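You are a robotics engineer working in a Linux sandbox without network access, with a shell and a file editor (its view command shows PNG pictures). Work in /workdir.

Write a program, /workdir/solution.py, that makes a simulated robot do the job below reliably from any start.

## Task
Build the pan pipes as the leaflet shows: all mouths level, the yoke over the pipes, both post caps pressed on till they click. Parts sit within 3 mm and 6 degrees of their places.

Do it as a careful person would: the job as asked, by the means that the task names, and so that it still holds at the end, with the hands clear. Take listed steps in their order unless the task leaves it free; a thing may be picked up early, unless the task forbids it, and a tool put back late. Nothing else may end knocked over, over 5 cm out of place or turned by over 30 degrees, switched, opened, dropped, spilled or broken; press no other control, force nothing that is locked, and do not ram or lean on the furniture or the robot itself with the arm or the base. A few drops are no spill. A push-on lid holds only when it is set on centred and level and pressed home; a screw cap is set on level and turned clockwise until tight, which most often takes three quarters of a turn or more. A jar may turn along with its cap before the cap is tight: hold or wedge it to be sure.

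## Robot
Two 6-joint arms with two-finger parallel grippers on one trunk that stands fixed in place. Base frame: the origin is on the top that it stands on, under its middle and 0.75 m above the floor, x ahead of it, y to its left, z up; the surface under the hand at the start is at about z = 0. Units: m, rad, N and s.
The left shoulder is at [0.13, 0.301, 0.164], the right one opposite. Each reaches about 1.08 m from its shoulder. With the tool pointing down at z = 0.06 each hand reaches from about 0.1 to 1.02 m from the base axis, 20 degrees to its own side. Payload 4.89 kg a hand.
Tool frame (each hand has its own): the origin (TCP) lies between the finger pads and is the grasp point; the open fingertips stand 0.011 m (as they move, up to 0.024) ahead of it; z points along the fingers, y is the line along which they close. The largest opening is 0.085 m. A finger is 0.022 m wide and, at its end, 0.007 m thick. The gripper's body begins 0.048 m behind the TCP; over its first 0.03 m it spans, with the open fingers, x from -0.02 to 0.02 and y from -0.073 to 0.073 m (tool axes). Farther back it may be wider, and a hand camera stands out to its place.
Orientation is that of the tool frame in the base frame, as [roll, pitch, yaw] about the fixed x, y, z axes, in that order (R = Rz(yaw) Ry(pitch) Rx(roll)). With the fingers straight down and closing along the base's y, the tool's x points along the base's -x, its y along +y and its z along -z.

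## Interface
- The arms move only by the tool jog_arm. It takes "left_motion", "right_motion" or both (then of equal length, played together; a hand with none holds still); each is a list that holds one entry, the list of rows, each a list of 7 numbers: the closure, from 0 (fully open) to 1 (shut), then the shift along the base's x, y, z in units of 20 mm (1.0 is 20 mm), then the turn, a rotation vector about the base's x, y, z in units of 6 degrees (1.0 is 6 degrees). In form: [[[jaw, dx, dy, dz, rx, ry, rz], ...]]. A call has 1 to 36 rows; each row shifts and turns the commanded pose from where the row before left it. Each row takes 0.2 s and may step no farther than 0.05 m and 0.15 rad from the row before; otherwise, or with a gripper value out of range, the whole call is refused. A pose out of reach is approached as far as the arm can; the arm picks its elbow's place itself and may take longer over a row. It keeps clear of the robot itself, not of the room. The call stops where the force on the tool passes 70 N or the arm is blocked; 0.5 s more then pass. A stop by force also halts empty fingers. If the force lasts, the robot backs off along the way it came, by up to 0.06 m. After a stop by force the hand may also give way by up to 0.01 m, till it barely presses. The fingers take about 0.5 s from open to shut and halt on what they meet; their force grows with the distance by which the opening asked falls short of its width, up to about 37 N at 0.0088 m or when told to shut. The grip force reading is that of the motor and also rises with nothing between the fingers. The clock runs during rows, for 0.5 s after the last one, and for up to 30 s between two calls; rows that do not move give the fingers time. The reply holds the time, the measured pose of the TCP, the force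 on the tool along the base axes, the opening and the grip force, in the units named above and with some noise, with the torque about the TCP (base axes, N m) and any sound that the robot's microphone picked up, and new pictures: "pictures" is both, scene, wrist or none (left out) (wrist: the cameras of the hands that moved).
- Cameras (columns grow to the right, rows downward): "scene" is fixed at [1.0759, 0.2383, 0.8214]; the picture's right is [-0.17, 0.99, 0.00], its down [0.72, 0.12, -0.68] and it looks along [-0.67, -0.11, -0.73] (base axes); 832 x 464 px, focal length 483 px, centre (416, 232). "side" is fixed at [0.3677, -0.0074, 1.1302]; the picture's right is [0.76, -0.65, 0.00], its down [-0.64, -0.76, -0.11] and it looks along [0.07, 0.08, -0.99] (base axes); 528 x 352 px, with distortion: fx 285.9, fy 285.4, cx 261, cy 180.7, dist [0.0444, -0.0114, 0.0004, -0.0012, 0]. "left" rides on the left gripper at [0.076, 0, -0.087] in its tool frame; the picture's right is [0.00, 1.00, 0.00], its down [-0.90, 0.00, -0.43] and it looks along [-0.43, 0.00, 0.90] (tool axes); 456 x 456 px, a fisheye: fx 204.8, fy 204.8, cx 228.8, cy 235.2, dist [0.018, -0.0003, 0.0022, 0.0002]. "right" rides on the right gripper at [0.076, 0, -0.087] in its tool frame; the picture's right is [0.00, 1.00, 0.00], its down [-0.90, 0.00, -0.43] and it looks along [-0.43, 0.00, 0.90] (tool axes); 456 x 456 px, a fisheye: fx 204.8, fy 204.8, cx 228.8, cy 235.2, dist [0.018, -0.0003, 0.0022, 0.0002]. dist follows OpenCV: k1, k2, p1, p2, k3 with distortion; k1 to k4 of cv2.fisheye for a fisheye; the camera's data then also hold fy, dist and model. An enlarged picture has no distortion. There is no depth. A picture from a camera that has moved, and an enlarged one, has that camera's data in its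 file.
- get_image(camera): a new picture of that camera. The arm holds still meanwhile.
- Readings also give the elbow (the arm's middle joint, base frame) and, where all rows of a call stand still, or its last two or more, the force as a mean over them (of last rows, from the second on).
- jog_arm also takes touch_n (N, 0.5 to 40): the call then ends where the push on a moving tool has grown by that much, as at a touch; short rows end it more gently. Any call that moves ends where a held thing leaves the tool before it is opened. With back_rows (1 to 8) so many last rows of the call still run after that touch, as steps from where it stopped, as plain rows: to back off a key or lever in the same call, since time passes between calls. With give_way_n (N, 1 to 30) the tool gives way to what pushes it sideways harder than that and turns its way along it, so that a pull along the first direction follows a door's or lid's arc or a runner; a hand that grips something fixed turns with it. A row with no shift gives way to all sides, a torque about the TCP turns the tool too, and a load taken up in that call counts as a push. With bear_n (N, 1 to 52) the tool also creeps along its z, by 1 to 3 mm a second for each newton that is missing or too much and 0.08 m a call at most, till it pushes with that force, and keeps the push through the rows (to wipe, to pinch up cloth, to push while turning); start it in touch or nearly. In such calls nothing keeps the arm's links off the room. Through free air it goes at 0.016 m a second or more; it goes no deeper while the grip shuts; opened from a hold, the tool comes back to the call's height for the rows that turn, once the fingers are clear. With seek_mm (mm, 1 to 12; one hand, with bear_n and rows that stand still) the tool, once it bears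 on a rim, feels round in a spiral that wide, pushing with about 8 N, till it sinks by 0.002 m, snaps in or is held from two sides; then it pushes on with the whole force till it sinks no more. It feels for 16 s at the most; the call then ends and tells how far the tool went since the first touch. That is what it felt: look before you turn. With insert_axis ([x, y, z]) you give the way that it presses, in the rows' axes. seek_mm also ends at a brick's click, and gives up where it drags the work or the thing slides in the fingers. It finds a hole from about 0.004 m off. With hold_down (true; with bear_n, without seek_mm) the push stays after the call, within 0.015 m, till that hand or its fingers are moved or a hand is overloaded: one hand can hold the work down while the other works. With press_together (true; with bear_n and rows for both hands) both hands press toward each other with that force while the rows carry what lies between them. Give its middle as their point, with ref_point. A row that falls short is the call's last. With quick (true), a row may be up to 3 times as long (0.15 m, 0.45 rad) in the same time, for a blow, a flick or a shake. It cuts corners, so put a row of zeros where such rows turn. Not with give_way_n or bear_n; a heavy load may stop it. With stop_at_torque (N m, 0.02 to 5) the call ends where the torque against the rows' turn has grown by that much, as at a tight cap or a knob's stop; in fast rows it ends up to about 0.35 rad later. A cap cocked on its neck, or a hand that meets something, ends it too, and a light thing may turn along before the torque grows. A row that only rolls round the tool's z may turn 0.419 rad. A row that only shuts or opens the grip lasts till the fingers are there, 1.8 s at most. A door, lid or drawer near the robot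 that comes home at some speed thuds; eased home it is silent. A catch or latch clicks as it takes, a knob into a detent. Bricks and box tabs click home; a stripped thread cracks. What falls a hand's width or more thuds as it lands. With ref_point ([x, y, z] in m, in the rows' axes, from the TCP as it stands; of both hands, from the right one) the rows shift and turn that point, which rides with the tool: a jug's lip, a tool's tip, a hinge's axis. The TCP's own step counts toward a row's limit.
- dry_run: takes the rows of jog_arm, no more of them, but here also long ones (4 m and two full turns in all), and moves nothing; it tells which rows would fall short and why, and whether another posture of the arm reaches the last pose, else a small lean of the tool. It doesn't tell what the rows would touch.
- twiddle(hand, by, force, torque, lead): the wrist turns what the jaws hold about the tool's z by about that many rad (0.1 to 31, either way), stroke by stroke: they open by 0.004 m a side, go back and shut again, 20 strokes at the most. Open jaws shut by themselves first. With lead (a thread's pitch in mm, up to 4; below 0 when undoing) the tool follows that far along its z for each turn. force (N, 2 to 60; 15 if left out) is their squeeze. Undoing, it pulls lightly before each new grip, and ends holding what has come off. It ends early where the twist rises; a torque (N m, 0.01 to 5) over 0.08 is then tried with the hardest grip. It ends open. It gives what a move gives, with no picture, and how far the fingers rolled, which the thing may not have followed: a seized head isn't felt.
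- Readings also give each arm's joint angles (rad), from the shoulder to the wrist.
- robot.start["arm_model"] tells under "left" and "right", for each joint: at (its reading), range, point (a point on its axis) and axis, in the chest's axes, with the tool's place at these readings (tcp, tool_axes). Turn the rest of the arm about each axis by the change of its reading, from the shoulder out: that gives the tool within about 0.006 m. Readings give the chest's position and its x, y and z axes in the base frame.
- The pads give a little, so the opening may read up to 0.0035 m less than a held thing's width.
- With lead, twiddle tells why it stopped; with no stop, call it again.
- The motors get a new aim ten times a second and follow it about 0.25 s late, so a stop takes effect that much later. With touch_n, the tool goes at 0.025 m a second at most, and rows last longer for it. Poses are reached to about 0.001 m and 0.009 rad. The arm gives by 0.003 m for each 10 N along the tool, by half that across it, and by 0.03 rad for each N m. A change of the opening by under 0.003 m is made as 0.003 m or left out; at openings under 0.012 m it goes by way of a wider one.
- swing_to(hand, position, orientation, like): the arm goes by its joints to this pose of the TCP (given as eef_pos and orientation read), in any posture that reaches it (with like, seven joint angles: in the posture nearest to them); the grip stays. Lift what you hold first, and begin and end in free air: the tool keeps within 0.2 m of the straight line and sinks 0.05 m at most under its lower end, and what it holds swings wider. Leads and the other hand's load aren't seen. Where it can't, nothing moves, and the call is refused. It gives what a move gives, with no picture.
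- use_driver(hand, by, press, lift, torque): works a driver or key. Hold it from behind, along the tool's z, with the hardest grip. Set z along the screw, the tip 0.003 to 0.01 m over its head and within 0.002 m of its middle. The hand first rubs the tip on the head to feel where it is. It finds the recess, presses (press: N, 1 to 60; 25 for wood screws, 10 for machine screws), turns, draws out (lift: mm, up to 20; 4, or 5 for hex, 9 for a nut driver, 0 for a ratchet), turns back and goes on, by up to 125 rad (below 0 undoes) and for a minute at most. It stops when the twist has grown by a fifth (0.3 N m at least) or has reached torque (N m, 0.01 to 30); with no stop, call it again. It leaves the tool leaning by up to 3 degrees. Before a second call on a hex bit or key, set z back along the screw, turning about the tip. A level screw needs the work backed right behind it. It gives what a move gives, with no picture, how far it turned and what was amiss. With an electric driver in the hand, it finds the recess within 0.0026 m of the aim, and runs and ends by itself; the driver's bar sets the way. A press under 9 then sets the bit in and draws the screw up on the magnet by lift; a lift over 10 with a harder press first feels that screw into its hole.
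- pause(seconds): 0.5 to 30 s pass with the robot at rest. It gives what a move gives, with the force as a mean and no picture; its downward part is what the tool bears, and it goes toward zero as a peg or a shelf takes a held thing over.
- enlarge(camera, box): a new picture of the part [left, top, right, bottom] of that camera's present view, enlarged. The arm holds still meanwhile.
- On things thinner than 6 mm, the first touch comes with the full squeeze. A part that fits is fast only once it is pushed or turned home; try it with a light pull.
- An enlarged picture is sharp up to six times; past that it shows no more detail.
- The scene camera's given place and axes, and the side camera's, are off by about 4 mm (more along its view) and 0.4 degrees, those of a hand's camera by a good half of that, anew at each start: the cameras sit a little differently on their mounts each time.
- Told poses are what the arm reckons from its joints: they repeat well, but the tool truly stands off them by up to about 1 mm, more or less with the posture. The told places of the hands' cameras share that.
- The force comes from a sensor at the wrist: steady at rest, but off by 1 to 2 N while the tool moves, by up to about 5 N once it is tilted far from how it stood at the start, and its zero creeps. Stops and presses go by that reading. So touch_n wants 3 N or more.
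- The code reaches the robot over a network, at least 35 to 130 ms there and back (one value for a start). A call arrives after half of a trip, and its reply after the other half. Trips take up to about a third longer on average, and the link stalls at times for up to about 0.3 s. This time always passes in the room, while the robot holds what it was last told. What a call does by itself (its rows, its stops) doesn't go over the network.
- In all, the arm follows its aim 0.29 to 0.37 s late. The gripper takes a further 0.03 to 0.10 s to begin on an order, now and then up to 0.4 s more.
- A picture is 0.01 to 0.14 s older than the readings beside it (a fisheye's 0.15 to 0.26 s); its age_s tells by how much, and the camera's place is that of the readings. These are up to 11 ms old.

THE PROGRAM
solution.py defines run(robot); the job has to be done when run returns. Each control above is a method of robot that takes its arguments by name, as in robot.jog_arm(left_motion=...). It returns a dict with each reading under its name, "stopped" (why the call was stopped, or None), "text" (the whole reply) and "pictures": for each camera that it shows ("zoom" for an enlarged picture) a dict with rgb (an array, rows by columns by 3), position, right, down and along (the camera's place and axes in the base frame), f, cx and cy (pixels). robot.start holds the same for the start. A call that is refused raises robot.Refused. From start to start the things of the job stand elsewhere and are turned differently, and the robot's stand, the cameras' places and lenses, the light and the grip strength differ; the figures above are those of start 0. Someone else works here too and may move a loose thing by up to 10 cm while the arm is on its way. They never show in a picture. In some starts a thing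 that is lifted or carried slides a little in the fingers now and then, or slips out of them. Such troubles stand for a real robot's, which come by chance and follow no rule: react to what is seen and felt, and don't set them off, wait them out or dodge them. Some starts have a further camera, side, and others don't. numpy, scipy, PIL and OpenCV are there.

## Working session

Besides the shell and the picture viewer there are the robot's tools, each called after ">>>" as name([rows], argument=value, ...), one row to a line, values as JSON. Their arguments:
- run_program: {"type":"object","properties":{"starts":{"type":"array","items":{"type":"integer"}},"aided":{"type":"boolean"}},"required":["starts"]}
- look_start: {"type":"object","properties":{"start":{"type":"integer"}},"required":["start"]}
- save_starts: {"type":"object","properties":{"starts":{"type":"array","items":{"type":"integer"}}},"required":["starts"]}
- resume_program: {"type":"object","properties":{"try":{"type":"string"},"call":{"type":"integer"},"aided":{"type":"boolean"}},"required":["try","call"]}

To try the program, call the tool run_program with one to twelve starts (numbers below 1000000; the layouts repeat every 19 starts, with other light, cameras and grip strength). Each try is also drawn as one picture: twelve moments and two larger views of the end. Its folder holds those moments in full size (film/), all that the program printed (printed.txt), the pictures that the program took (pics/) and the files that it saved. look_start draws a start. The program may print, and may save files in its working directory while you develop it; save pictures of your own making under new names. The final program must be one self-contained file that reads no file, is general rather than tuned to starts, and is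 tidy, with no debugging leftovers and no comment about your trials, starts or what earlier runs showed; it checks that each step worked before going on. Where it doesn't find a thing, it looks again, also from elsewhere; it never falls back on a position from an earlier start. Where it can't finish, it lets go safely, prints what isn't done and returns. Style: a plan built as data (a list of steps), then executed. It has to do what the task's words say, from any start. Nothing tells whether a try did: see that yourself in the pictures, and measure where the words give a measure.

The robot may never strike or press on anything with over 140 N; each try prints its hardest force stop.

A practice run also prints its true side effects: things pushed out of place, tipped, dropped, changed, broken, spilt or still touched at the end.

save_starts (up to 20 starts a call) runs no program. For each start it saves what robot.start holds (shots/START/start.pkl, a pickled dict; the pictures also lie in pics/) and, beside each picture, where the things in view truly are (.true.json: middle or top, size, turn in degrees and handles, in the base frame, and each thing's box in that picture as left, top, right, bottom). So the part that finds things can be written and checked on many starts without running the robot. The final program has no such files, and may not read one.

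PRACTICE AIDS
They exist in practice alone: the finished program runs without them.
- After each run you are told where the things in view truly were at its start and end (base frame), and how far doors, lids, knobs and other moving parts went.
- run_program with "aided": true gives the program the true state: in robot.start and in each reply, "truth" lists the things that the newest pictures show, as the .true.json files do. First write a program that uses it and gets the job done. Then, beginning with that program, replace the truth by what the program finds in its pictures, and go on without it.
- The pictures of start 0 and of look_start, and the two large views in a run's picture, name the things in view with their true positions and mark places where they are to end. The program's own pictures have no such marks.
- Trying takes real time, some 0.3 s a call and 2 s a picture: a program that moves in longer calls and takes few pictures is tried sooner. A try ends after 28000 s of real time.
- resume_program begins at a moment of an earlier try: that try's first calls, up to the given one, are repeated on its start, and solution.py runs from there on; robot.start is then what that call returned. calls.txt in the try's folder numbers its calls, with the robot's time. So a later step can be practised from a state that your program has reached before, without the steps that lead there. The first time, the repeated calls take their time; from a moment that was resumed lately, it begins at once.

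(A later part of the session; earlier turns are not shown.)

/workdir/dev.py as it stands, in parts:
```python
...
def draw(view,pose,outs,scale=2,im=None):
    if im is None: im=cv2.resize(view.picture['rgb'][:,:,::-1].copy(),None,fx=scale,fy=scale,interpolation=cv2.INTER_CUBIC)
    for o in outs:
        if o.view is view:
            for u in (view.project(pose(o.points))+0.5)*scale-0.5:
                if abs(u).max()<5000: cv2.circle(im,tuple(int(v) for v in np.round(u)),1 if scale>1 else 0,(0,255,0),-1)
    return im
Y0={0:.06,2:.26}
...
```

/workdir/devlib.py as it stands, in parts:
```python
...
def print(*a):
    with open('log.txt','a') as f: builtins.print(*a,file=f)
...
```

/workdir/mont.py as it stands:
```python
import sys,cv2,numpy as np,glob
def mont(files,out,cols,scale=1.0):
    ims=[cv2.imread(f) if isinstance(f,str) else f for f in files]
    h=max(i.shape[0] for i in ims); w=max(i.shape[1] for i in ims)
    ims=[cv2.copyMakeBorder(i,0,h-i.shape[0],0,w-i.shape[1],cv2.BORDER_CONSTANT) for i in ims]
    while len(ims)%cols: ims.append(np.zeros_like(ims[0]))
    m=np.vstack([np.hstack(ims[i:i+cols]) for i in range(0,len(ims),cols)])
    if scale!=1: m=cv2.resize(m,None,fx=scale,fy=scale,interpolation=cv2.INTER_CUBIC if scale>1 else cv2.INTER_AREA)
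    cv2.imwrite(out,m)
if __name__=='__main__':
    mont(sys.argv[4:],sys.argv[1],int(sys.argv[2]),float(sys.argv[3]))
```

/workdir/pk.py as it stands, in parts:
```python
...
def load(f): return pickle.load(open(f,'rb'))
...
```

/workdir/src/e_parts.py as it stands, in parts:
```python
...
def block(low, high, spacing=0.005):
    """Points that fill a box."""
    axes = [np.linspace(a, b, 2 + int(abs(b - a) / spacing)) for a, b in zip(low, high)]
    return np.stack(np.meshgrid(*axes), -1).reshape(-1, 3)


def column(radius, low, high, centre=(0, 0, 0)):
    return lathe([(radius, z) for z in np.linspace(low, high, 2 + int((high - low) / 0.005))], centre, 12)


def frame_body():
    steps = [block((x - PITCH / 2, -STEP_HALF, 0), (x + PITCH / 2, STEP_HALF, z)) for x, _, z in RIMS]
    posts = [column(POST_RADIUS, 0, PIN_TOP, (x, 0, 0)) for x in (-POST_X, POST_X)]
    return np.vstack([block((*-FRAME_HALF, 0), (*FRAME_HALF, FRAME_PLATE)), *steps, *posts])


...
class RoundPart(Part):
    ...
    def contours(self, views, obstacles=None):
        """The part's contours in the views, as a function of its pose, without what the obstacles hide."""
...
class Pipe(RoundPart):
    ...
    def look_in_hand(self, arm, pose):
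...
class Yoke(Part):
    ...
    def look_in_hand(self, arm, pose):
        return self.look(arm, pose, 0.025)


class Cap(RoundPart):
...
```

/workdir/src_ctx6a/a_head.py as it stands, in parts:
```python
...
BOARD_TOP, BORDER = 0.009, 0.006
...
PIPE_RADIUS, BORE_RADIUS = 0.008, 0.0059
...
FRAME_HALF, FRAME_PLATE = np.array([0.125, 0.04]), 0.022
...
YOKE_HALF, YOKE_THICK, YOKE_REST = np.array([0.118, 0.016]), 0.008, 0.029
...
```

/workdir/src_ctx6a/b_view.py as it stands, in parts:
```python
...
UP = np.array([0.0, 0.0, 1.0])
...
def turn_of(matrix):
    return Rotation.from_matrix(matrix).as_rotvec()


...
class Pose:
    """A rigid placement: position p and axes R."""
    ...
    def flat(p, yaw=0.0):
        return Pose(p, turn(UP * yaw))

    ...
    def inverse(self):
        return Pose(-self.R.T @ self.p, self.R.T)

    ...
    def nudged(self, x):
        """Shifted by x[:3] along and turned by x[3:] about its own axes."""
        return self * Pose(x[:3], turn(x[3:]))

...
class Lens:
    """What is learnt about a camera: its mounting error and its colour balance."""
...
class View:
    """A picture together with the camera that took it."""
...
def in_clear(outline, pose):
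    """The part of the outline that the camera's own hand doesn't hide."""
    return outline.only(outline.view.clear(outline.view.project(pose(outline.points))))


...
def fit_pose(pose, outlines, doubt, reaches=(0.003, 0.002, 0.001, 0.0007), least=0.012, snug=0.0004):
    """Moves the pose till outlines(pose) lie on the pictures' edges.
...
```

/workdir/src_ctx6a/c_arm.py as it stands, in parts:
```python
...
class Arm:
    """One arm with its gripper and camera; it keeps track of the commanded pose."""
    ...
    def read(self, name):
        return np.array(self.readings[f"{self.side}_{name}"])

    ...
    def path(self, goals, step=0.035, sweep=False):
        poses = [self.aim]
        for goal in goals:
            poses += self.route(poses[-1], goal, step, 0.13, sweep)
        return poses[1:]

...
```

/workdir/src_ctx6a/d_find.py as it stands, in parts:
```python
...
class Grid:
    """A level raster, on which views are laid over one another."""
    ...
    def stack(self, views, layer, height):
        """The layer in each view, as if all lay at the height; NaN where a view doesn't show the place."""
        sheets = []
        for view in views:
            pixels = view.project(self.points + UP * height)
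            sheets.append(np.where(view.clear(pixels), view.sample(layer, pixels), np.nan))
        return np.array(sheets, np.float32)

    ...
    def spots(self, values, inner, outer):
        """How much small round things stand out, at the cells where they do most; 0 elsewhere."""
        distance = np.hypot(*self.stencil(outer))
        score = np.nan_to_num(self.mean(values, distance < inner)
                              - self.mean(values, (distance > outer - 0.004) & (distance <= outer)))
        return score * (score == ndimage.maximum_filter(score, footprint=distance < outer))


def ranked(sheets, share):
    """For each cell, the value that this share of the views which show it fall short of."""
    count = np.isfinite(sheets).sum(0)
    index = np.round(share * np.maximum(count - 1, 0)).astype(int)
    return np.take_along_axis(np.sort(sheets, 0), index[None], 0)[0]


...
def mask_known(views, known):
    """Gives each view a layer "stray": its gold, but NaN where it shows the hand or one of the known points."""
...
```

View /workdir/runs/033_start69/film.png

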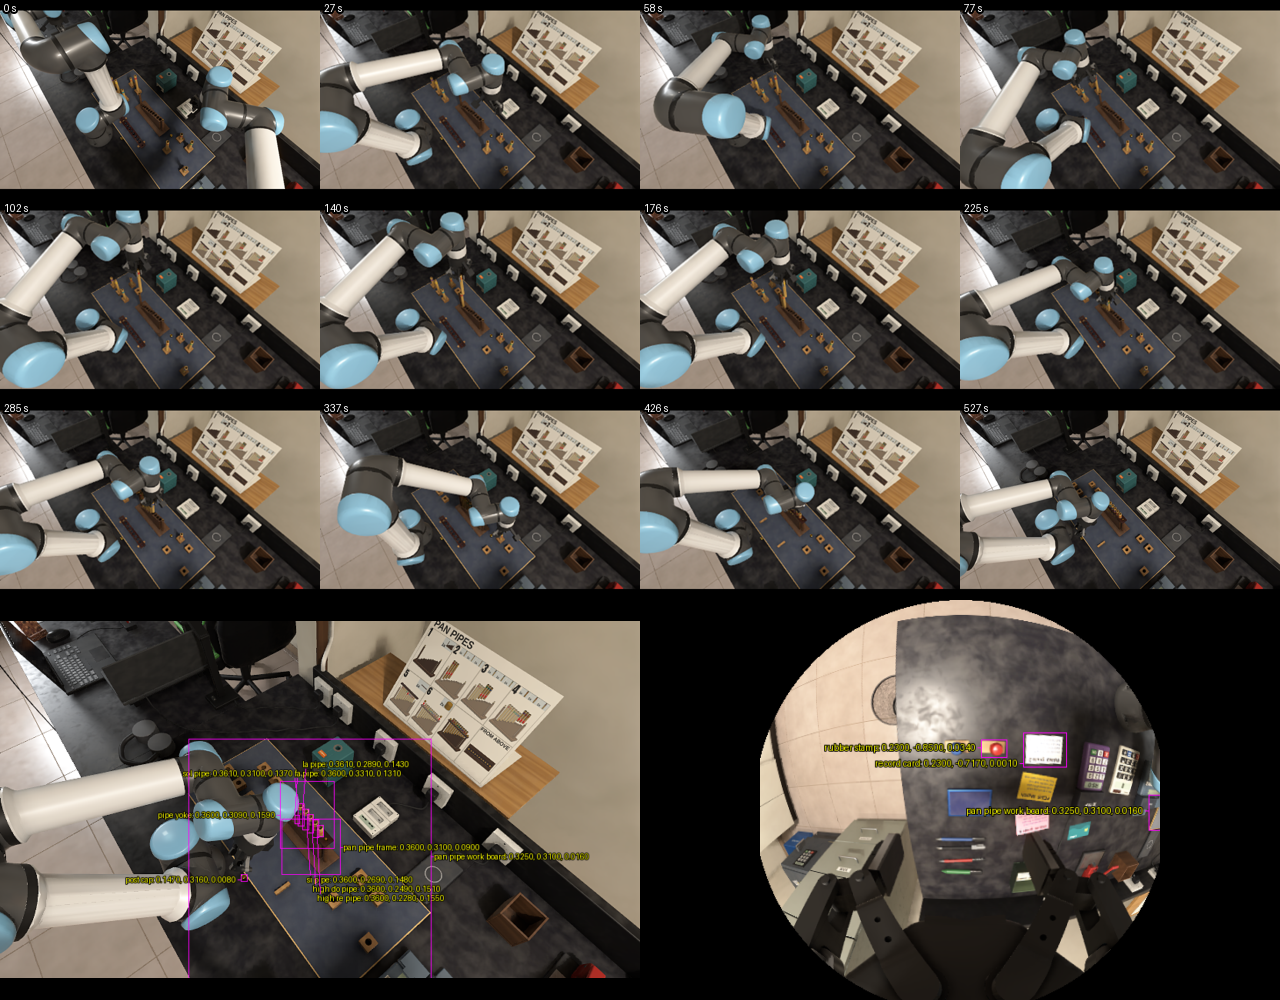

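```bash
cd /workdir && grep -n -E "^(board|caps|calib)" runs/033_start69/log.txt runs/033_start67/log.txt runs/024_start50/log.txt | cut -c1-330; sed -n '/^STEP 12/,/^STEP 13/p' runs/033_start62/log.txt | cut -c1-220; sed -n '/^STEP 12/,/^STEP 13/p' runs/033_start63/log.txt | cut -c1-220
```

```text
runs/033_start69/log.txt:17:calib 9 [-1.3 -1.7  5.9 -0.5 -1.  -1.1] [0.1 0.1 0.  0.1 0.1 0.  0.  0.1 0.1 0.  0.1 0.1 0.  0.1 0.1 0.  0.2 0.1] [405.3 520.  182.9]
runs/033_start69/log.txt:18:board [325. 310.   0.] -89.97473924517735
runs/033_start69/log.txt:26:caps [(0.28, array([379.1, 152.1,  24. ])), (0.24, array([153., 316.,  24.])), (0.24, array([149., 318.,  15.])), (0.08, array([397.1, 122.1,  24. ])), (0.08, array([291.2, -88. ,  24. ])), (0.08, array([373.1, 192.1,  37. ]))]
runs/033_start67/log.txt:17:calib 9 [-2.   1.1 -0.3 -1.1  0.4  3.6] [0.  0.1 0.2 0.  0.3 0.2 0.  0.1 0.  0.4 0.3 0.1 0.2 0.  0.  0.2 0.  0.3] [405.3 369.2 182.9]
runs/033_start67/log.txt:18:board [325.7 159.3   0. ] -90.01174983598001
runs/033_start67/log.txt:26:caps [(0.24, array([145.7, 189.3,  15. ])), (0.22, array([287.7, 201.3,  24. ])), (0.08, array([ 241.6, -236.7,   24. ])), (0.08, array([373.7,  45.2,  37. ])), (0.08, array([ 179.6, -236.7,   24. ])), (0.08, array([161.8, 437.3,  24. ]))]
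runs/024_start50/log.txt:17:calib 9 [-0.8 -0.6 -4.3  1.2  3.  -4.5] [0.2 0.  0.  0.2 0.  0.3 0.  0.1 0.  0.  0.  0.1 0.1 0.  0.1 0.2 0.2 0.1] [405.1 519.9 182.9]
runs/024_start50/log.txt:18:board [325.  309.8   0. ] -89.91128574546906
runs/024_start50/log.txt:26:caps [(0.23, array([149. , 315.5,  15. ])), (0.23, array([379.3, 149.9,  24. ])), (0.23, array([153. , 315.5,  24. ])), (0.15, array([290.4, 729.7,  15. ])), (0.14, array([294.6, 555.7,  24. ])), (0.13, array([414.5, 617.9,  24. ]))]
STEP 12 put on the first cap 467.7
 grasp post cap 90 0 0.16 9.0 32.0
  cap [ 255.9 -116.    24. ] 0.02 0.0
Trying to put on the first cap: the post cap is not where it was.
find frame [359.6 159.7   0. ] -89.94164441152768 0.13504478
frame [359.9 160.2   0. ] -90.12716225226706 0.87
caps [(0.29, array([310.9, -84.4,  24. ])), (0.25, array([172.5, 273.5,  24. ])), (0.1, array([390.7,  41.7,  37. ])), (0.09, array([390.5, 275.7,  37. ])), (0.08, array([390.7,  83.7,  37. ])), (0.08, array([366.7,  35.
  attitude [309.2 -85.7  17.2] 0.0 0.3 [81. 60. 38. 34. 33. 31. 33. 38. 30. 35. 29. 34. 26. 39. 39. 29. 29. 34. 34. 36. 39. 40. 36. 35. 28. 39.]
 grasp post cap 90 0 0.24 9.0 32.0
  cap [309.1 -85.8  24.7] 1.0 1.0
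  cap [309.4 -85.9  24.7] 0.82 0.83
 width 0.016 34.8 [-0.9  0.4  1. ]
 held 21 [-0.5 -0.  -0.7] [0. 0. 0.] [-0.5 -0.  -0.7] 1.0 0.016 0 0
  frame [-0.5 -0.4  0. ] 0.96
 miss [ 0.3 -0.1 -0. ]
   STOP 558.8 [359.4 266.2 191.7] [-0.2  0.1  2.5] [-0.2  0.5  1.3] [-9. -5.  2.]
 lower [359.5 266.  179.5] stopped in row 5 (le [-0.2  0.5  1.3] [-9. -5.  2.]
 seated [0.3 0.2 1.4] [-1.2  0.5  5.8]
   again [-0.8  0.  -2.6]
  cap [360.1 265.4 178. ] 0.81 0.81
STEP 13 press the first cap till it clicks 566.8
STEP 12 put on the first cap 423.9
 grasp post cap 105 22 1.04 9.0 32.0
  cap [178.6 308.9  24. ] 0.0 0.0
Trying to put on the first cap: the post cap is not where it was.
find frame [359.9 159.2   0. ] -89.89443462204767 0.13524123
frame [360.2 160.    0. ] -90.0418688191572 0.83
caps [(0.28, array([264.7, 273.1,  24. ])), (0.24, array([158.8, 232.9,  24. ])), (0.09, array([391.1,  41.3,  37. ])), (0.09, array([363.2,  35.2,  37. ])), (0.08, array([391.1,  83.3,  37. ])), (0.08, array([388.7, 275
  attitude [263.  272.9  17. ] 0.0 0.3 [73. 37. 40. 43. 32. 34. 33. 35. 37. 38. 33. 29. 29. 36. 38. 39. 29. 32. 33. 35. 36. 41. 30. 33. 30. 33.]
 grasp post cap 60 0 0.21 9.0 32.0
  cap [262.9 273.   24.5] 1.0 1.0
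  cap [262.8 273.   24.5] 1.0 1.0
 width 0.016 22.8 [ 0.  -0.3  0.5]
 held 21 [-0.1 -0.  -0.6] [0. 0. 0.] [-0.1 -0.  -0.6] 1.0 0.016 0 0
  frame [-0.2 -0.4  0. ] 0.79
 miss [0.1 0.2 0. ]
   STOP 513.9 [359.8 264.6 197.4] [ 0.  -0.3  8.4] [ 0.1  0.1 -0.3] [ 3.  3. -1.]
 lower [360.2 265.3 185.4] stopped in row 3 (le [ 0.1  0.1 -0.3] [ 3.  3. -1.]
 stir [359.9 265.5 179.2] None [0.6 0.2 0.5]
 seated [ 0.3 -0.2  1.1] [-0.7  0.   8. ]
   again [-0.4 -0.1 -3.2]
  cap [360.1 264.8 178. ] 0.83 0.84
STEP 13 press the first cap till it clicks 525.2
```

```bash
cd /workdir && ls shots | head -30 | tr '\n' ' '; ls shots/12 shots/12/pics; python3 -c "
import json;d=json.load(open('shots/12/pics/000_scene.true.json'));print(type(d), str(d)[:600])"; ls -d runs/0[23]*/survey1.pkl | wc -l; sed -n 1,20p capset.py
```

```text
0 1 10 11 12 13 14 15 16 17 18 2 3 4 5 6 7 8 9 shots/12:
pics
start.pkl

shots/12/pics:
000_left.json
000_left.png
000_left.true.json
000_right.json
000_right.png
000_right.true.json
000_scene.json
000_scene.png
000_scene.true.json
000_side.json
000_side.png
000_side.true.json
<class 'dict'> {'time_s': 0.0, 'things': [{'name': 'do pipe', 'centre': [0.405, 0.52, 0.096], 'size': [0.016, 0.016, 0.174], 'yaw': -90.0, 'tilt': 0, 'foot_top_z': [0.009, 0.183], 'box': [470, 165, 483, 235]}, {'name': 're pipe', 'centre': [0.305, 0.1, 0.087], 'size': [0.016, 0.016, 0.156], 'yaw': -90.0, 'tilt': 0, 'foot_top_z': [0.009, 0.165], 'box': [244, 216, 266, 283]}, {'name': 'mi pipe', 'centre': [0.305, 0.59, 0.079], 'size': [0.016, 0.016, 0.14], 'yaw': -90.0, 'tilt': 0, 'foot_top_z': [0.009, 0.149], 'box': [467, 152, 477, 203]}, {'name': 'fa pipe', 'centre': [0.405, 0.03, 0.075], 'size': [0.016, 0.0
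50
exec(open('/workdir/dev.py').read())
import re
def truth(layout):
    T={}
    for f in glob.glob(f'/workdir/shots/{layout}/pics/*.true.json'):
        for t in json.load(open(f))['things']: T[(t['name'],tuple(np.round(t['centre'],2)))]=t
    return list(T.values())
def lens_of(d):
    hs=sorted(glob.glob(d+'/held*.pkl'))
    if not hs: return None
    _,_,_,err,gain,_=load(hs[0]); L=Lens(); L.error=err; L.gain=gain; L.calibrated=True; return L
def capzooms():
    out=[]
    for d in sorted(glob.glob('/workdir/runs/0*')):
        if int(d.split('/')[-1][:3])<14: continue
        L=lens_of(d)
        if L is None: continue
        s=int(d.split('start')[-1]); caps=[np.array(t['centre'])+UP*0.0075 for t in truth(s%19) if 'cap' in t['name']]
        for f in sorted(glob.glob(d+'/pics/*_zoom.json')):
            j=json.load(open(f))
```

```bash
cd /workdir && cat > surveyset.py <<'EOF'
exec(open('/workdir/dev.py').read())
import re,builtins,os
def truth(layout):
    T={}
    for f in glob.glob(f'/workdir/shots/{layout}/pics/*.true.json'):
        for t in json.load(open(f))['things']: T[(t['name'],tuple(np.round(t['centre'],2)))]=t
    return list(T.values())
def surveys():
    for f in sorted(glob.glob('/workdir/runs/0[2-9]*/survey1.pkl')):
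        d=os.path.dirname(f)
        if not os.path.exists(d+'/held1.pkl'): continue
        L=Lens(); L.error,L.gain=load(d+'/held1.pkl')[3:5]; L.calibrated=True
        s=int(d.split('start')[-1]); y0=Y0[s%19]
        yield d[14:],s%19,[View(p,L) for p in load(f)],Pose.flat((.325,y0,0),-np.pi/2),Pose.flat((.36,y0,0),-np.pi/2)
def known(layout,frame):
    pts=[frame(frame_body())]
    for t in truth(layout):
        c=np.array(t['centre'])
        if t['name'].endswith(' pipe'):
            pts+=[column(PIPE_RADIUS,.009,t['foot_top_z'][1],c*[1,1,0]),block((-.016,-.016,0),(.016,.016,.031))+c*[1,1,0]]
        if 'yoke' in t['name']:
            Y=Pose.flat(c+UP*.004,-np.pi/2); sl=block((-0.006, -0.022, -YOKE_REST), (0.006, 0.022, -YOKE_THICK))
            pts+=[Y(Yoke().body),Y(sl+(.095,0,0)),Y(sl-(.095,0,0))]
    P=np.vstack(pts)
    return P[(abs(frame.inverse()(P)) > (*FRAME_HALF + 0.001, FRAME_PLATE + 0.001)).any(1)]
EOF
cat > /tmp/x.py <<'EOF'
exec(open('/workdir/surveyset.py').read())
cap=Cap(1)
for name,lay,views,board,frame in surveys():
    K=known(lay,frame); mask_known(views,K); tree=cKDTree(K)
    out=[]
    for t in truth(lay):
        if 'cap' not in t['name']: continue
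        c=np.array(t['centre']); 
        if c[0]>.19: continue
        r=[]
        for floor in (0,BOARD_TOP):
            grid=Grid(Pose(c*[1,1,0]),(.03,.03),.002)
            S=grid.stack(views,'stray',floor+.008)
            sc=grid.spots(np.minimum(ranked(S,.4),.25),.006,.017); k=np.unravel_index(sc.argmax(),sc.shape); p=grid.points[k]
            sc2=grid.spots(np.nanmean(np.minimum(S,.25),0),.006,.017)
            pose,share=fit_pose(Pose(p+UP*(floor+.015)),lambda pose:[in_clear(e,pose) for e in cap.contours(views,tree)(pose)],[.004,.004,.006,0,0,0],(.006,.004,.003),snug=.001)
            r.append(f"{(p-c)[:2]*1000} {sc.max():.3f} {sc2.max():.3f} fit {((pose.p-c-UP*.0075)*1000).round(1)} {share:.2f}")
        print(name,c*1000,' | '.join(r))
EOF
python3 /tmp/x.py 2>&1 | grep -v Warn | grep -v "sc2="
```

```text
022_start29 [146. 188.   8.] [2. 2.] 0.222 0.152 fit [-1.1  0.8 -0.3] 0.43 | [2. 0.] 0.203 0.175 fit [-0.8  0.3  0.3] 0.47
022_start31 [147. 316.   8.] [0. 0.] 0.238 0.226 fit [-1.1  0.   0.2] 0.45 | [4. 0.] 0.241 0.209 fit [-0.5 -0.4  1.4] 0.47
022_start32 [184. 433.  17.] [-2.  2.] 0.299 0.271 fit [-0.7 -0.5 -2.4] 0.32 | [ 2. -2.] 0.309 0.297 fit [-0.  -0.1 -1.2] 0.38
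022_start37 [182. 415.  17.] [-4.  2.] 0.299 0.284 fit [ 0.  -0.2 -1.4] 0.38 | [ 2. -2.] 0.305 0.297 fit [1.1 0.3 2.3] 0.45
024_start24 [172. 272.  17.] [0. 0.] 0.276 0.248 fit [-0.4 -0.4 -1.2] 0.41 | [2. 0.] 0.263 0.248 fit [ 0.2 -0.7  0. ] 0.45
024_start25 [157. 232.  17.] [-2.  0.] 0.240 0.224 fit [-1.2  0.7  0.4] 0.50 | [2. 2.] 0.229 0.215 fit [-0.7  0.5  1.5] 0.56
024_start30 [168.  99.  17.] [-2.  0.] 0.245 0.210 fit [-0.1  0.3  2.2] 0.60 | [2. 0.] 0.239 0.224 fit [-0.   0.3  2.3] 0.61
024_start50 [147. 316.   8.] [0. 0.] 0.230 0.215 fit [-2.3 -1.2  0. ] 0.54 | [6. 0.] 0.233 0.206 fit [-0.9 -1.7  2.6] 0.59
026_start48 [146. 188.   8.] [0. 0.] 0.232 0.209 fit [-0.8 -0.3 -1.4] 0.47 | [6. 0.] 0.241 0.205 fit [0.6 0.5 0.6] 0.44
026_start56 [182. 415.  17.] [-2.  2.] 0.289 0.266 fit [ 1.  -0.1 -1.8] 0.44 | [2. 0.] 0.294 0.286 fit [1.5 0.4 4.1] 0.53
030_start0 [173.  74.  17.] [-2.  0.] 0.237 0.195 fit [-0.5  0.6  1.4] 0.59 | [2. 0.] 0.228 0.206 fit [-0.1  0.8  1.8] 0.63
030_start12 [147. 316.   8.] [0. 0.] 0.220 0.202 fit [-1.1 -2.2  4.1] 0.46 | [4. 0.] 0.165 0.142 fit [-0.6 -1.3  5.4] 0.38
031_start11 [168.  99.  17.] [-2.  2.] 0.231 0.201 fit [-2.1  1.1  1.4] 0.44 | [0. 2.] 0.232 0.215 fit [-0.7  0.7  3.4] 0.56
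031_start13 [184. 433.  17.] [-2.  2.] 0.281 0.270 fit [-1.9 -1.3 -6.5] 0.38 | [ 2. -2.] 0.302 0.292 fit [0.4 0.3 3.7] 0.46
031_start5 [172. 272.  17.] [-2.  0.] 0.241 0.215 fit [-0.8 -0.7 -3.2] 0.27 | [2. 0.] 0.243 0.231 fit [1.5 0.3 0.2] 0.47
032_start11 [168.  99.  17.] [-2.  2.] 0.232 0.198 fit [-2.4  1.   0.6] 0.46 | [0. 2.] 0.234 0.213 fit [-1.   0.1  2.7] 0.51
032_start13 [184. 433.  17.] [-2.  0.] 0.281 0.267 fit [-2.1 -2.1 -6.7] 0.31 | [ 2. -2.] 0.303 0.290 fit [ 0.5 -0.1  3.8] 0.47
032_start6 [157. 232.  17.] [-2.  0.] 0.231 0.216 fit [-1.7 -0.3 -1.6] 0.55 | [2. 0.] 0.227 0.208 fit [-1.1 -0.  -0.3] 0.57
033_start61 [160. 347.  17.] [-2.  0.] 0.252 0.233 fit [-0.7  0.   1.9] 0.71 | [2. 0.] 0.250 0.245 fit [-0.4 -0.1  2.3] 0.76
033_start62 [172. 272.  17.] [0. 0.] 0.259 0.236 fit [-0.5  0.3 -1.9] 0.36 | [2. 0.] 0.255 0.243 fit [-0.2 -0.3  0.4] 0.41
033_start63 [157. 232.  17.] [-2.  0.] 0.236 0.223 fit [-1.5 -1.1 -0.2] 0.51 | [2. 0.] 0.233 0.223 fit [-0.7 -1.3  1.2] 0.53
033_start67 [146. 188.   8.] [0. 0.] 0.239 0.223 fit [-0.  -1.6  1.8] 0.42 | [6. 0.] 0.245 0.214 fit [ 1.4 -1.9  4. ] 0.49
033_start68 [168.  99.  17.] [-2.  0.] 0.237 0.208 fit [-1.3 -0.5  1. ] 0.50 | [0. 0.] 0.235 0.220 fit [-1.3 -0.4  1.1] 0.53
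033_start69 [147. 316.   8.] [2. 2.] 0.236 0.225 fit [-1.1 -0.4 -0.3] 0.47 | [6. 0.] 0.243 0.217 fit [ 0.  -1.1  1.6] 0.53
```

```bash
cd /workdir && for d in runs/033_* runs/026_* runs/024_*; do echo "$d $(sed -n '/^STEP 11/,/^STEP 12/p' $d/log.txt | grep -E '^ (held|lower|stir)' | cut -c1-95 | sed 's/stopped in row.*//; s/  */ /g' | awk '/held/{print; next}{print $1,$2,$3,$4}' | tr '\n' '|')"; done; cat showheld.py
```

```text
runs/033_start60  held 19 [ 0.2 0.5 -0.8] [-0.1 0.2 -2.4] [ 0.2 0.5 -0.8] 0.82 0.0319 0 0| held 20 [-0. -0.1 -0. ] [-0.1 -1.9 1. ] [-0. -0.1 -0. ] 0.77 0.0319 0 0|lower [360.4 110.8 162.4]|
runs/033_start61  held 19 [-0.1 0.2 -0.6] [-0.1 0.6 -3. ] [-0.1 0.2 -0.6] 0.87 0.0316 0 0| held 20 [0.2 0.1 0.5] [-0. 0. 1.2] [0.2 0.1 0.5] 0.83 0.0316 0 0|lower [360. 110.1 162.5]|
runs/033_start62  held 19 [ 0.5 -0.6 -0.2] [-0. 1.4 -3.1] [ 0.5 -0.6 -0.2] 0.9 0.0316 0 0| held 20 [-0.1 -0.2 -0.3] [-0.1 -1.3 0.3] [-0.1 -0.2 -0.3] 0.76 0.0316 0 0|lower [360.4 160.1 162.3]|
runs/033_start63  held 19 [ 0.2 0.2 -0.7] [-0. 1.2 -3.7] [ 0.1 0.2 -0.7] 0.88 0.0317 0 0| held 20 [ 0.2 -0.2 -0.2] [-0.1 -1.8 0.4] [ 0.2 -0.2 -0.2] 0.82 0.0317 0 0|lower [359.6 160.2 162.|
runs/033_start64  held 19 [ 0.3 -0.4 -0.5] [-0.1 0.7 2.5] [ 0.3 -0.4 -0.5] 0.84 0.0321 0 0| held 20 [ 0. -0.3 -0.5] [-0. 3.9 -1.3] [-0. -0.3 -0.5] 0.81 0.0321 0 0|lower [360.2 310.1 161.9]|
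runs/033_start65  held 19 [ 0.7 0.2 -0.1] [-0. 1.2 -6. ] [ 0.6 0.2 -0.1] 0.68 0.0316 0.005 -0.1| held 20 [-0.8 -0.5 -3.9] [ 0.1 -46.9 5.3] [-0.4 -0.5 -3.9] 0.64 0.0316 0.005 -0.1|lower [360.4 160.2 168.2]|stir [360. 160.1 162.3]|
runs/033_start66  held 19 [ 0.4 -0. -0.3] [-0.1 -1.1 -2. ] [ 0.4 -0. -0.3] 0.85 0.0319 0 0| held 20 [-0.5 -0.5 -0.3] [-0.1 2.7 -2.5] [-0.5 -0.5 -0.3] 0.88 0.0319 0 0|lower [360.7 309. 178.4]|stir [360.2 309.3 174.4]|lower [360.1 309.4 162.5]|
runs/033_start67  held 19 [0.8 0.1 3.2] [ 0.2 44.8 -11.1] [0.5 0.1 3.3] 0.64 0.0318 0.005 -0.1| held 20 [-0.1 -0.1 -0.6] [-0. -4.4 1. ] [-0.1 -0.1 -0.6] 0.75 0.0315 0 0|lower [360.1 158.9 166.3]|
runs/033_start68  held 19 [ 0.6 -0.3 -1.8] [-0.1 0.9 1.5] [ 0.6 -0.3 -1.8] 0.8 0.0316 0 0| held 20 [-0.3 -0.3 -2.9] [ -0.1 -47.7 0.8] [ 0. -0.3 -2.8] 0.65 0.0316 0.005 -0.1|lower [359.3 110. 167.1]|
runs/033_start69  held 19 [ 0.2 0.2 -0. ] [-0. 2. -2.3] [ 0.2 0.2 -0. ] 0.86 0.0319 0 0| held 20 [-0.7 -0.3 -0.9] [-0. 3.6 0. ] [-0.8 -0.3 -0.9] 0.84 0.0319 0 0|lower [359.8 309.8 179.3]|stir [360.4 310.2 167.5]|lower [360.2 310.1 162.6]|
runs/026_start35  held 19 [ 0.3 0.4 -0.4] [-0. 0.1 -9.1] [ 0.3 0.4 -0.4] 0.86 0.0317 0 0| held 20 [-0.6 0.3 -0.2] [-0.1 -1.6 0. ] [-0.6 0.3 -0.2] 0.82 0.0317 0 0|lower [360.5 159.8 162.3]|
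runs/026_start36  held 19 [ 0.2 -0.3 -0.3] [-0.1 2.6 2.7] [ 0.2 -0.3 -0.3] 0.85 0.032 0 0| held 20 [ 0. -0.1 -0.3] [-0.1 2.9 -3.2] [ 0. -0.1 -0.3] 0.81 0.032 0 0|lower [359.8 309.9 162.2]|
runs/026_start47  held 19 [ 0.1 -0.5 -0.1] [-0.1 3.8 1. ] [ 0.1 -0.5 -0.1] 0.82 0.032 0 0| held 20 [ 1.6 -0.3 -3.8] [-0. 50.9 -3.9] [ 1.2 -0.3 -3.7] 0.78 0.032 0 0.05|lower [360.4 310.3 162.8]|
runs/026_start48  held 19 [ 0.2 -0.4 -0.3] [ 0. -1.9 -0.7] [ 0.2 -0.4 -0.3] 0.88 0.0315 0 0| held 20 [-0.3 0. -0.4] [-0.1 -1.2 -2.1] [-0.3 0. -0.4] 0.87 0.0315 0 0|lower [360. 159.9 162.6]|
runs/026_start56  held 19 [-0. 0.8 -0.7] [-0. -0.7 -7.4] [ 0. 0.8 -0.7] 0.84 0.0315 0 0| held 20 [ 0.1 -0. -0.1] [-0.1 -1.6 -0.2] [ 0.1 -0. -0.1] 0.76 0.0315 0 0|lower [359.7 110.1 162.3]|
runs/026_start58  held 19 [-0. 0.1 0.1] [-0.1 3.2 -0.3] [-0.1 0.1 0.1] 0.87 0.0319 0 0| held 20 [-0. 0.2 -0.5] [-0.1 2.2 -0.3] [-0. 0.2 -0.5] 0.86 0.0319 0 0|lower [360.5 310.1 162.5]|
runs/024_start24  held 19 [-0.2 -0.2 -0.2] [ 0. 1.8 -0.5] [-0.2 -0.2 -0.2] 0.9 0.0315 0 0| held 20 [ 0.2 -0. -0.2] [-0. -1.4 -0.5] [ 0.2 -0. -0.2] 0.81 0.0315 0 0|lower [360.5 159.1 162.4]|
runs/024_start25  held 19 [ 0.1 -0.6 -0.3] [-0.1 1. -1.3] [ 0.1 -0.6 -0.3] 0.86 0.0316 0 0| held 20 [ 0.3 0. -0.3] [-0.1 -1. -2.4] [ 0.3 0. -0.3] 0.75 0.0316 0 0|lower [360.1 160.4 162.3]|
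runs/024_start26  held 19 [ 0.1 0.3 -0.2] [-0.1 3.1 -6.6] [ 0.1 0.3 -0.2] 0.86 0.032 0 0| held 20 [-0.5 -0.1 -0.6] [0. 2.4 0.5] [-0.5 -0.1 -0.6] 0.86 0.032 0 0|lower [360.8 309.9 162.9]|
runs/024_start27  held 19 [ 0.4 -1.3 -1.1] [-0. 2.4 -0.8] [ 0.3 -1.3 -1.1] 0.78 0.0316 0 0| held 20 [0. 0.1 0.3] [-0. 0.9 0.5] [0. 0.1 0.3] 0.75 0.0316 0 0|lower [360.1 159.8 163.2]|
runs/024_start28 
runs/024_start30  held 19 [ 0.1 0.7 -0.6] [-0.1 -0.1 -3.6] [ 0.1 0.7 -0.6] 0.89 0.0315 0 0| held 20 [-0.1 -0.3 -0. ] [-0.1 -1.2 0.9] [-0.1 -0.3 -0. ] 0.81 0.0315 0 0|lower [360.1 109.8 162.8]|
runs/024_start34  held 19 [ 0.2 0. -0.5] [-0.1 2.6 -4.5] [ 0.2 0. -0.5] 0.87 0.0319 0 0| held 20 [-0.3 -0.1 -0.2] [-0.1 3.1 0.5] [-0.3 -0.1 -0.2] 0.85 0.0319 0 0|lower [359.9 310.5 162.9]|
runs/024_start50  held 19 [-0.4 -0.1 -0.6] [-0.1 2.6 0.8] [-0.4 -0.1 -0.6] 0.92 0.0319 0 0| held 20 [ 1.5 -0.5 -0.1] [-0.1 53.5 -5.8] [ 1.1 -0.5 -0.1] 0.76 0.0319 0 0.05|lower [360. 309.7 165.2]|stir [359.8 309.5 165.2]|lower [359.7 309.5 165.2]|stir [359.8 309.2 165.2]|lower [359.7 309.2 165.2]|stir [360.4 309.8 165.1]|lower [360.3 309.8 165.1]| held 21 [ 0.2 0.5 -0.2] [-0. 5. 10.2] [ 0.2 0.5 -0.2] 0.79 0.0319 0 0| held 22 [-0. 0. -4.3] [ 0.3 48. -4.5] [-0.4 0. -4.3] 0.78 0.0319 0 0.05|lower [360. 309.8 161.7]|
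exec(open('/workdir/dev.py').read())
d=sys.argv[1]; ims=[]
for n in sys.argv[2:]:
    pics,p,R,err,gain,name=load(f'{d}/held{n}.pkl'); L=Lens(); L.error=err; L.gain=gain; pose=Pose(p,R)
    views=[View(x,L) for x in pics.values()]
    class A:
        it=iter(views); pose=Pose((0,0,0),views[0].told.R@Arm.MOUNT.R.T)
        def zoom(s,*a,**k): return next(s.it)
    part=Yoke() if name=='yoke' else Cap(1) if 'cap' in name else Pipe(NOTES.index(name[:-5]))
    outs=part.look_in_hand(A(),pose)(pose)
    for v in views: ims.append(cv2.resize(draw(v,pose,outs,2),(600,600),interpolation=cv2.INTER_AREA))
while len(ims)%3: ims.append(ims[0]*0)
cv2.imwrite('v/t.png',np.vstack([np.hstack(ims[i:i+3]) for i in range(0,len(ims),3)]))
```

```bash
cd /workdir && cat > /tmp/x.py <<'EOF'
exec(open('/workdir/dev.py').read())
ims=[]
for d,n in (('033_start65',20),('033_start68',20),('033_start67',19),('033_start67',20),('024_start50',20),('026_start47',20)):
    pics,p,R,err,gain,name=load(f'runs/{d}/held{n}.pkl'); L=Lens(); L.error=err; L.gain=gain; pose=Pose(p,R)
    views=[View(x,L) for x in pics.values()]
    tool=views[0].told*Arm.MOUNT.inverse()
    class A:
        it=iter(views); pose=tool
        def zoom(s,*a,**k): return next(s.it)
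    part=Yoke(); outs=part.look_in_hand(A(),pose)
    res=[]
    for dz in (-.006,-.003,0,.003,.006):
      for sw in (-.1,-.05,0,.05,.1):
        f,sh=fit_pose(pose.nudged(np.array([0,0,dz,0,sw,0])),outs,part.DOUBT_IN_HAND,(0.005, 0.003, 0.002, 0.001, 0.0007))
        c=pose.inverse()*f; res.append((round(sh,2),tuple((c.p*1000).round(1)),round(turn_of(c.R)[1]*1000),f))
    res.sort(key=lambda r:-r[0])
    print(d,n,[ (float(r[0]),[float(x) for x in r[1]],r[2]) for r in res[:6]])
    ims.append(cv2.resize(draw(views[0],pose,outs(pose),2),(520,620),interpolation=cv2.INTER_AREA))
cv2.imwrite('/tmp/a.png',np.vstack([np.hstack(ims[:3]),np.hstack(ims[3:])]))
EOF
python3 /tmp/x.py
```

```text
033_start65 20 [(0.63, [-0.1, -0.0, -0.4], 0), (0.63, [0.6, 0.1, 3.4], 46), (0.63, [0.6, 0.1, 3.5], 47), (0.63, [0.6, 0.2, 4.0], 50), (0.62, [-0.2, -0.0, -0.0], 2), (0.62, [0.6, 0.1, 3.7], 48)]
033_start68 20 [(0.65, [0.0, -0.0, 0.0], 1), (0.65, [0.7, 0.1, 2.7], 45), (0.65, [0.0, -0.0, 0.1], 2), (0.65, [0.7, 0.1, 2.8], 45), (0.65, [0.0, -0.0, 0.2], 2), (0.65, [0.7, 0.2, 2.9], 46)]
033_start67 19 [(0.66, [-0.1, 0.1, -0.3], -4), (0.66, [-0.1, 0.1, -0.2], -3), (0.65, [-0.1, 0.1, -0.1], -2), (0.65, [-0.1, 0.1, -0.0], -2), (0.64, [-0.8, 0.1, -3.2], -46), (0.64, [-0.1, 0.1, 0.1], -1)]
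033_start67 20 [(0.79, [-0.6, 0.0, -3.8], -48), (0.79, [-0.6, 0.0, -3.7], -47), (0.79, [-0.6, 0.0, -3.6], -46), (0.78, [-0.6, -0.0, -3.9], -49), (0.78, [-0.6, 0.0, -3.5], -45), (0.77, [-0.1, -0.1, -0.5], -6)]
024_start50 20 [(0.88, [0.2, 0.4, -4.5], 50), (0.88, [0.2, 0.4, -4.4], 49), (0.87, [0.1, 0.4, -4.7], 51), (0.87, [0.2, 0.4, -4.3], 48), (0.86, [0.1, 0.4, -4.8], 52), (0.81, [0.4, 0.4, -7.8], 93)]
026_start47 20 [(0.8, [0.2, -0.1, -3.4], 46), (0.8, [0.2, -0.1, -3.3], 45), (0.79, [0.0, -0.0, -0.4], 4), (0.79, [0.2, -0.1, -3.6], 47), (0.79, [0.0, -0.0, -0.3], 3), (0.79, [0.0, -0.0, -0.2], 2)]
```

View /tmp/a.png

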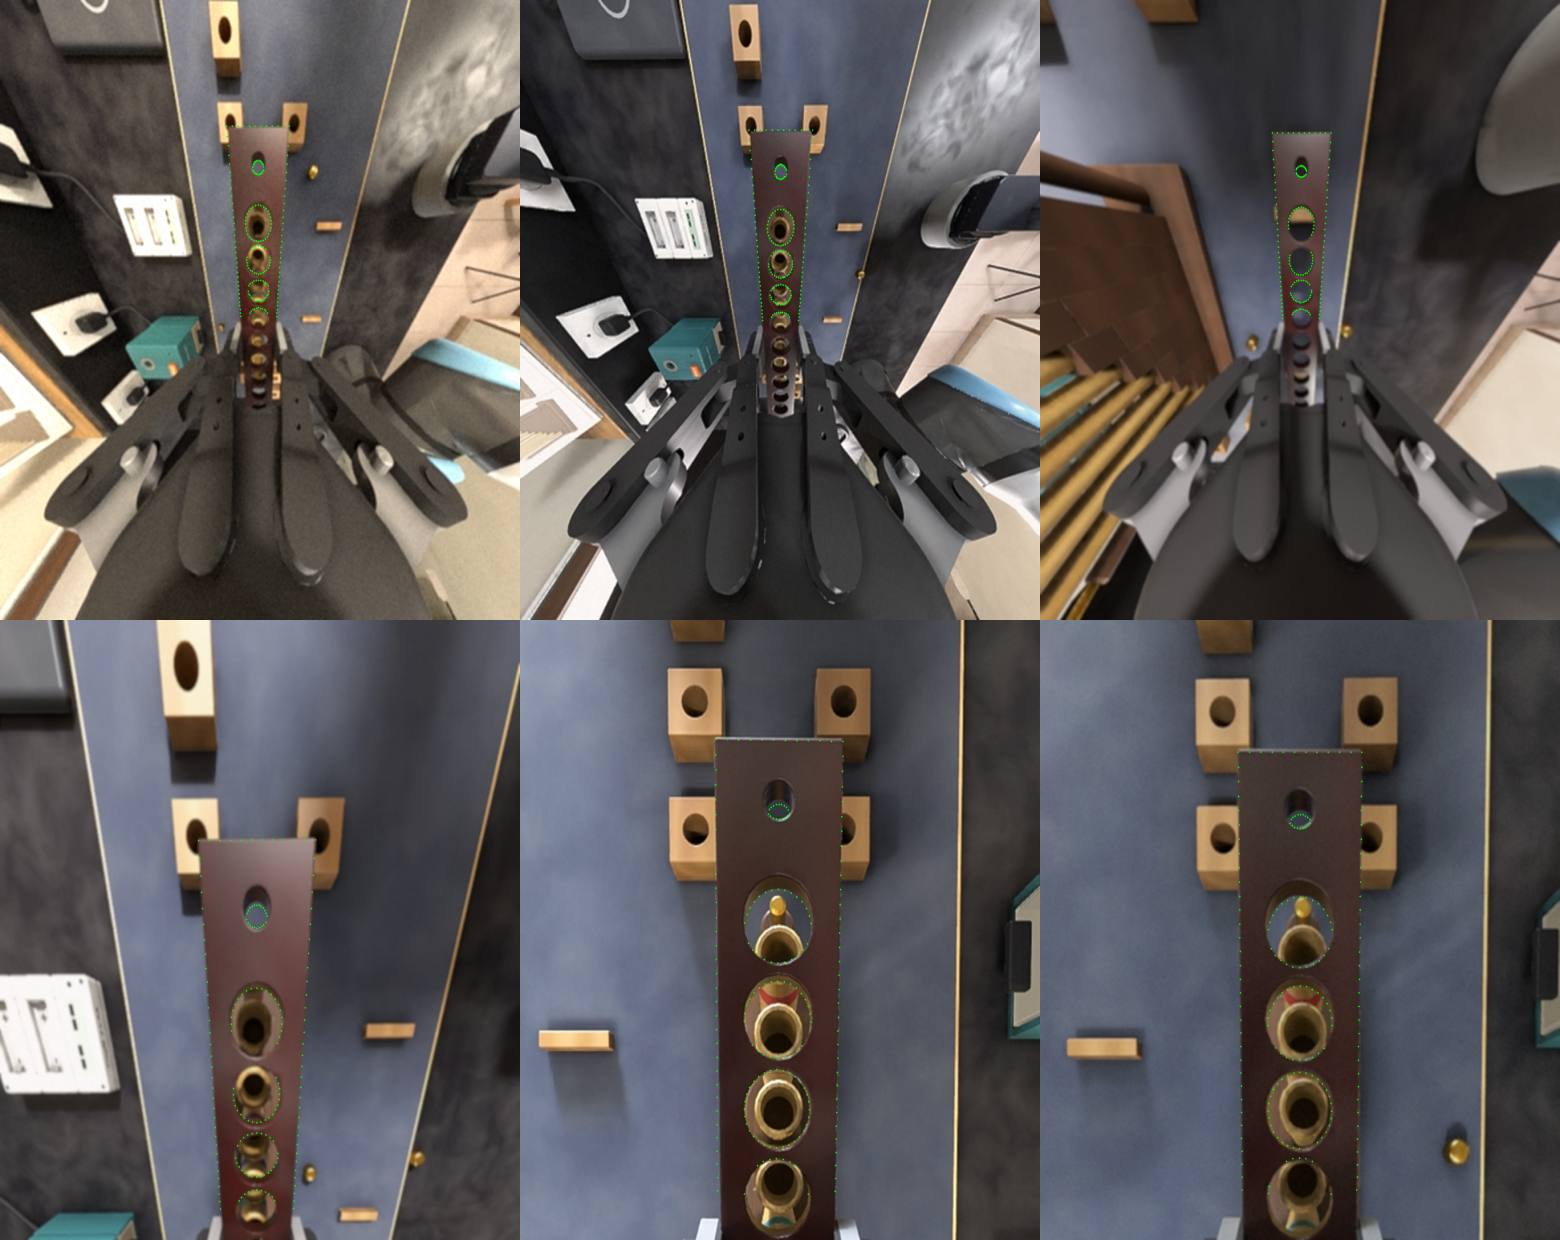

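```bash
cd /workdir && cat > /tmp/x.py <<'EOF'
exec(open('/workdir/dev.py').read())
for d in sorted(glob.glob('runs/033_*')):
  for n in (19,20):
    pics,p,R,err,gain,name=load(f'{d}/held{n}.pkl'); L=Lens(); L.error=err; L.gain=gain; pose=Pose(p,R)
    v=View(list(pics.values())[0],L); P=v.picture
    F=load(f'{d}/survey1.pkl')[0]
    print(d,n,P['rgb'].shape,round(P['f']),round(P['cx']),round(P['cy']),[k for k in P if k not in ('rgb','f','cx','cy','position','right','down','along')],F['f'],F['cx'],F['cy'],F['rgb'].shape, (np.array(P['along'])@pose.R).round(2))
EOF
python3 /tmp/x.py; grep -c . runs/033_start65/calls.txt; ls runs/033_start65/pics | tail -5; cat $(ls runs/033_start65/pics/*zoom.json | tail -1)
```

```text
runs/033_start60 19 (456, 456, 3) 227 221 417 ['age_s'] 204.8 228.8 235.2 (456, 456, 3) [-0.44  0.   -0.9 ]
runs/033_start60 20 (456, 456, 3) 228 222 418 ['age_s'] 204.8 228.8 235.2 (456, 456, 3) [-0.44  0.   -0.9 ]
runs/033_start61 19 (456, 456, 3) 174 374 374 ['age_s'] 204.8 228.8 235.2 (456, 456, 3) [-0.44  0.   -0.9 ]
runs/033_start61 20 (456, 456, 3) 214 232 427 ['age_s'] 204.8 228.8 235.2 (456, 456, 3) [-0.44  0.01 -0.9 ]
runs/033_start62 19 (456, 456, 3) 211 227 422 ['age_s'] 204.8 228.8 235.2 (456, 456, 3) [-0.44 -0.   -0.9 ]
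runs/033_start62 20 (456, 456, 3) 174 82 374 ['age_s'] 204.8 228.8 235.2 (456, 456, 3) [-0.44  0.   -0.9 ]
runs/033_start63 19 (456, 456, 3) 223 226 417 ['age_s'] 204.8 228.8 235.2 (456, 456, 3) [-0.43 -0.   -0.9 ]
runs/033_start63 20 (456, 456, 3) 224 226 418 ['age_s'] 204.8 228.8 235.2 (456, 456, 3) [-0.44  0.   -0.9 ]
runs/033_start64 19 (456, 456, 3) 372 234 404 ['age_s'] 204.8 228.8 235.2 (456, 456, 3) [ 0.05 -0.   -1.  ]
runs/033_start64 20 (456, 456, 3) 375 236 404 ['age_s'] 204.8 228.8 235.2 (456, 456, 3) [ 0.06 -0.   -1.  ]
runs/033_start65 19 (456, 456, 3) 106 228 228 ['age_s'] 204.8 228.8 235.2 (456, 456, 3) [-0.44 -0.   -0.9 ]
runs/033_start65 20 (456, 456, 3) 106 228 228 ['age_s'] 204.8 228.8 235.2 (456, 456, 3) [-0.48 -0.   -0.88]
runs/033_start66 19 (456, 456, 3) 364 231 407 ['age_s'] 204.8 228.8 235.2 (456, 456, 3) [ 0.05 -0.   -1.  ]
runs/033_start66 20 (456, 456, 3) 367 231 407 ['age_s'] 204.8 228.8 235.2 (456, 456, 3) [ 0.05 -0.   -1.  ]
runs/033_start67 19 (456, 456, 3) 106 228 228 ['age_s'] 204.8 228.8 235.2 (456, 456, 3) [-0.41 -0.   -0.91]
runs/033_start67 20 (456, 456, 3) 212 222 421 ['age_s'] 204.8 228.8 235.2 (456, 456, 3) [-0.41 -0.   -0.91]
runs/033_start68 19 (456, 456, 3) 106 228 228 ['age_s'] 204.8 228.8 235.2 (456, 456, 3) [-0.44  0.01 -0.9 ]
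runs/033_start68 20 (456, 456, 3) 106 228 228 ['age_s'] 204.8 228.8 235.2 (456, 456, 3) [-0.48  0.01 -0.88]
runs/033_start69 19 (456, 456, 3) 353 222 400 ['age_s'] 204.8 228.8 235.2 (456, 456, 3) [ 0.05  0.   -1.  ]
runs/033_start69 20 (456, 456, 3) 353 221 400 ['age_s'] 204.8 228.8 235.2 (456, 456, 3) [ 0.05  0.   -1.  ]
305
329_zoom.png
337_zoom.json
337_zoom.png
345_zoom.json
345_zoom.png
{"position": [0.3589, -0.0217, 0.3174], "right": [-1.0, -0.0034, -0.0017], "down": [-0.0037, 0.9005, 0.4349], "along": [-0.0, 0.4349, -0.9005], "f": 1701.1, "cx": 238.8, "cy": 204.2, "age_s": 0.162}
```

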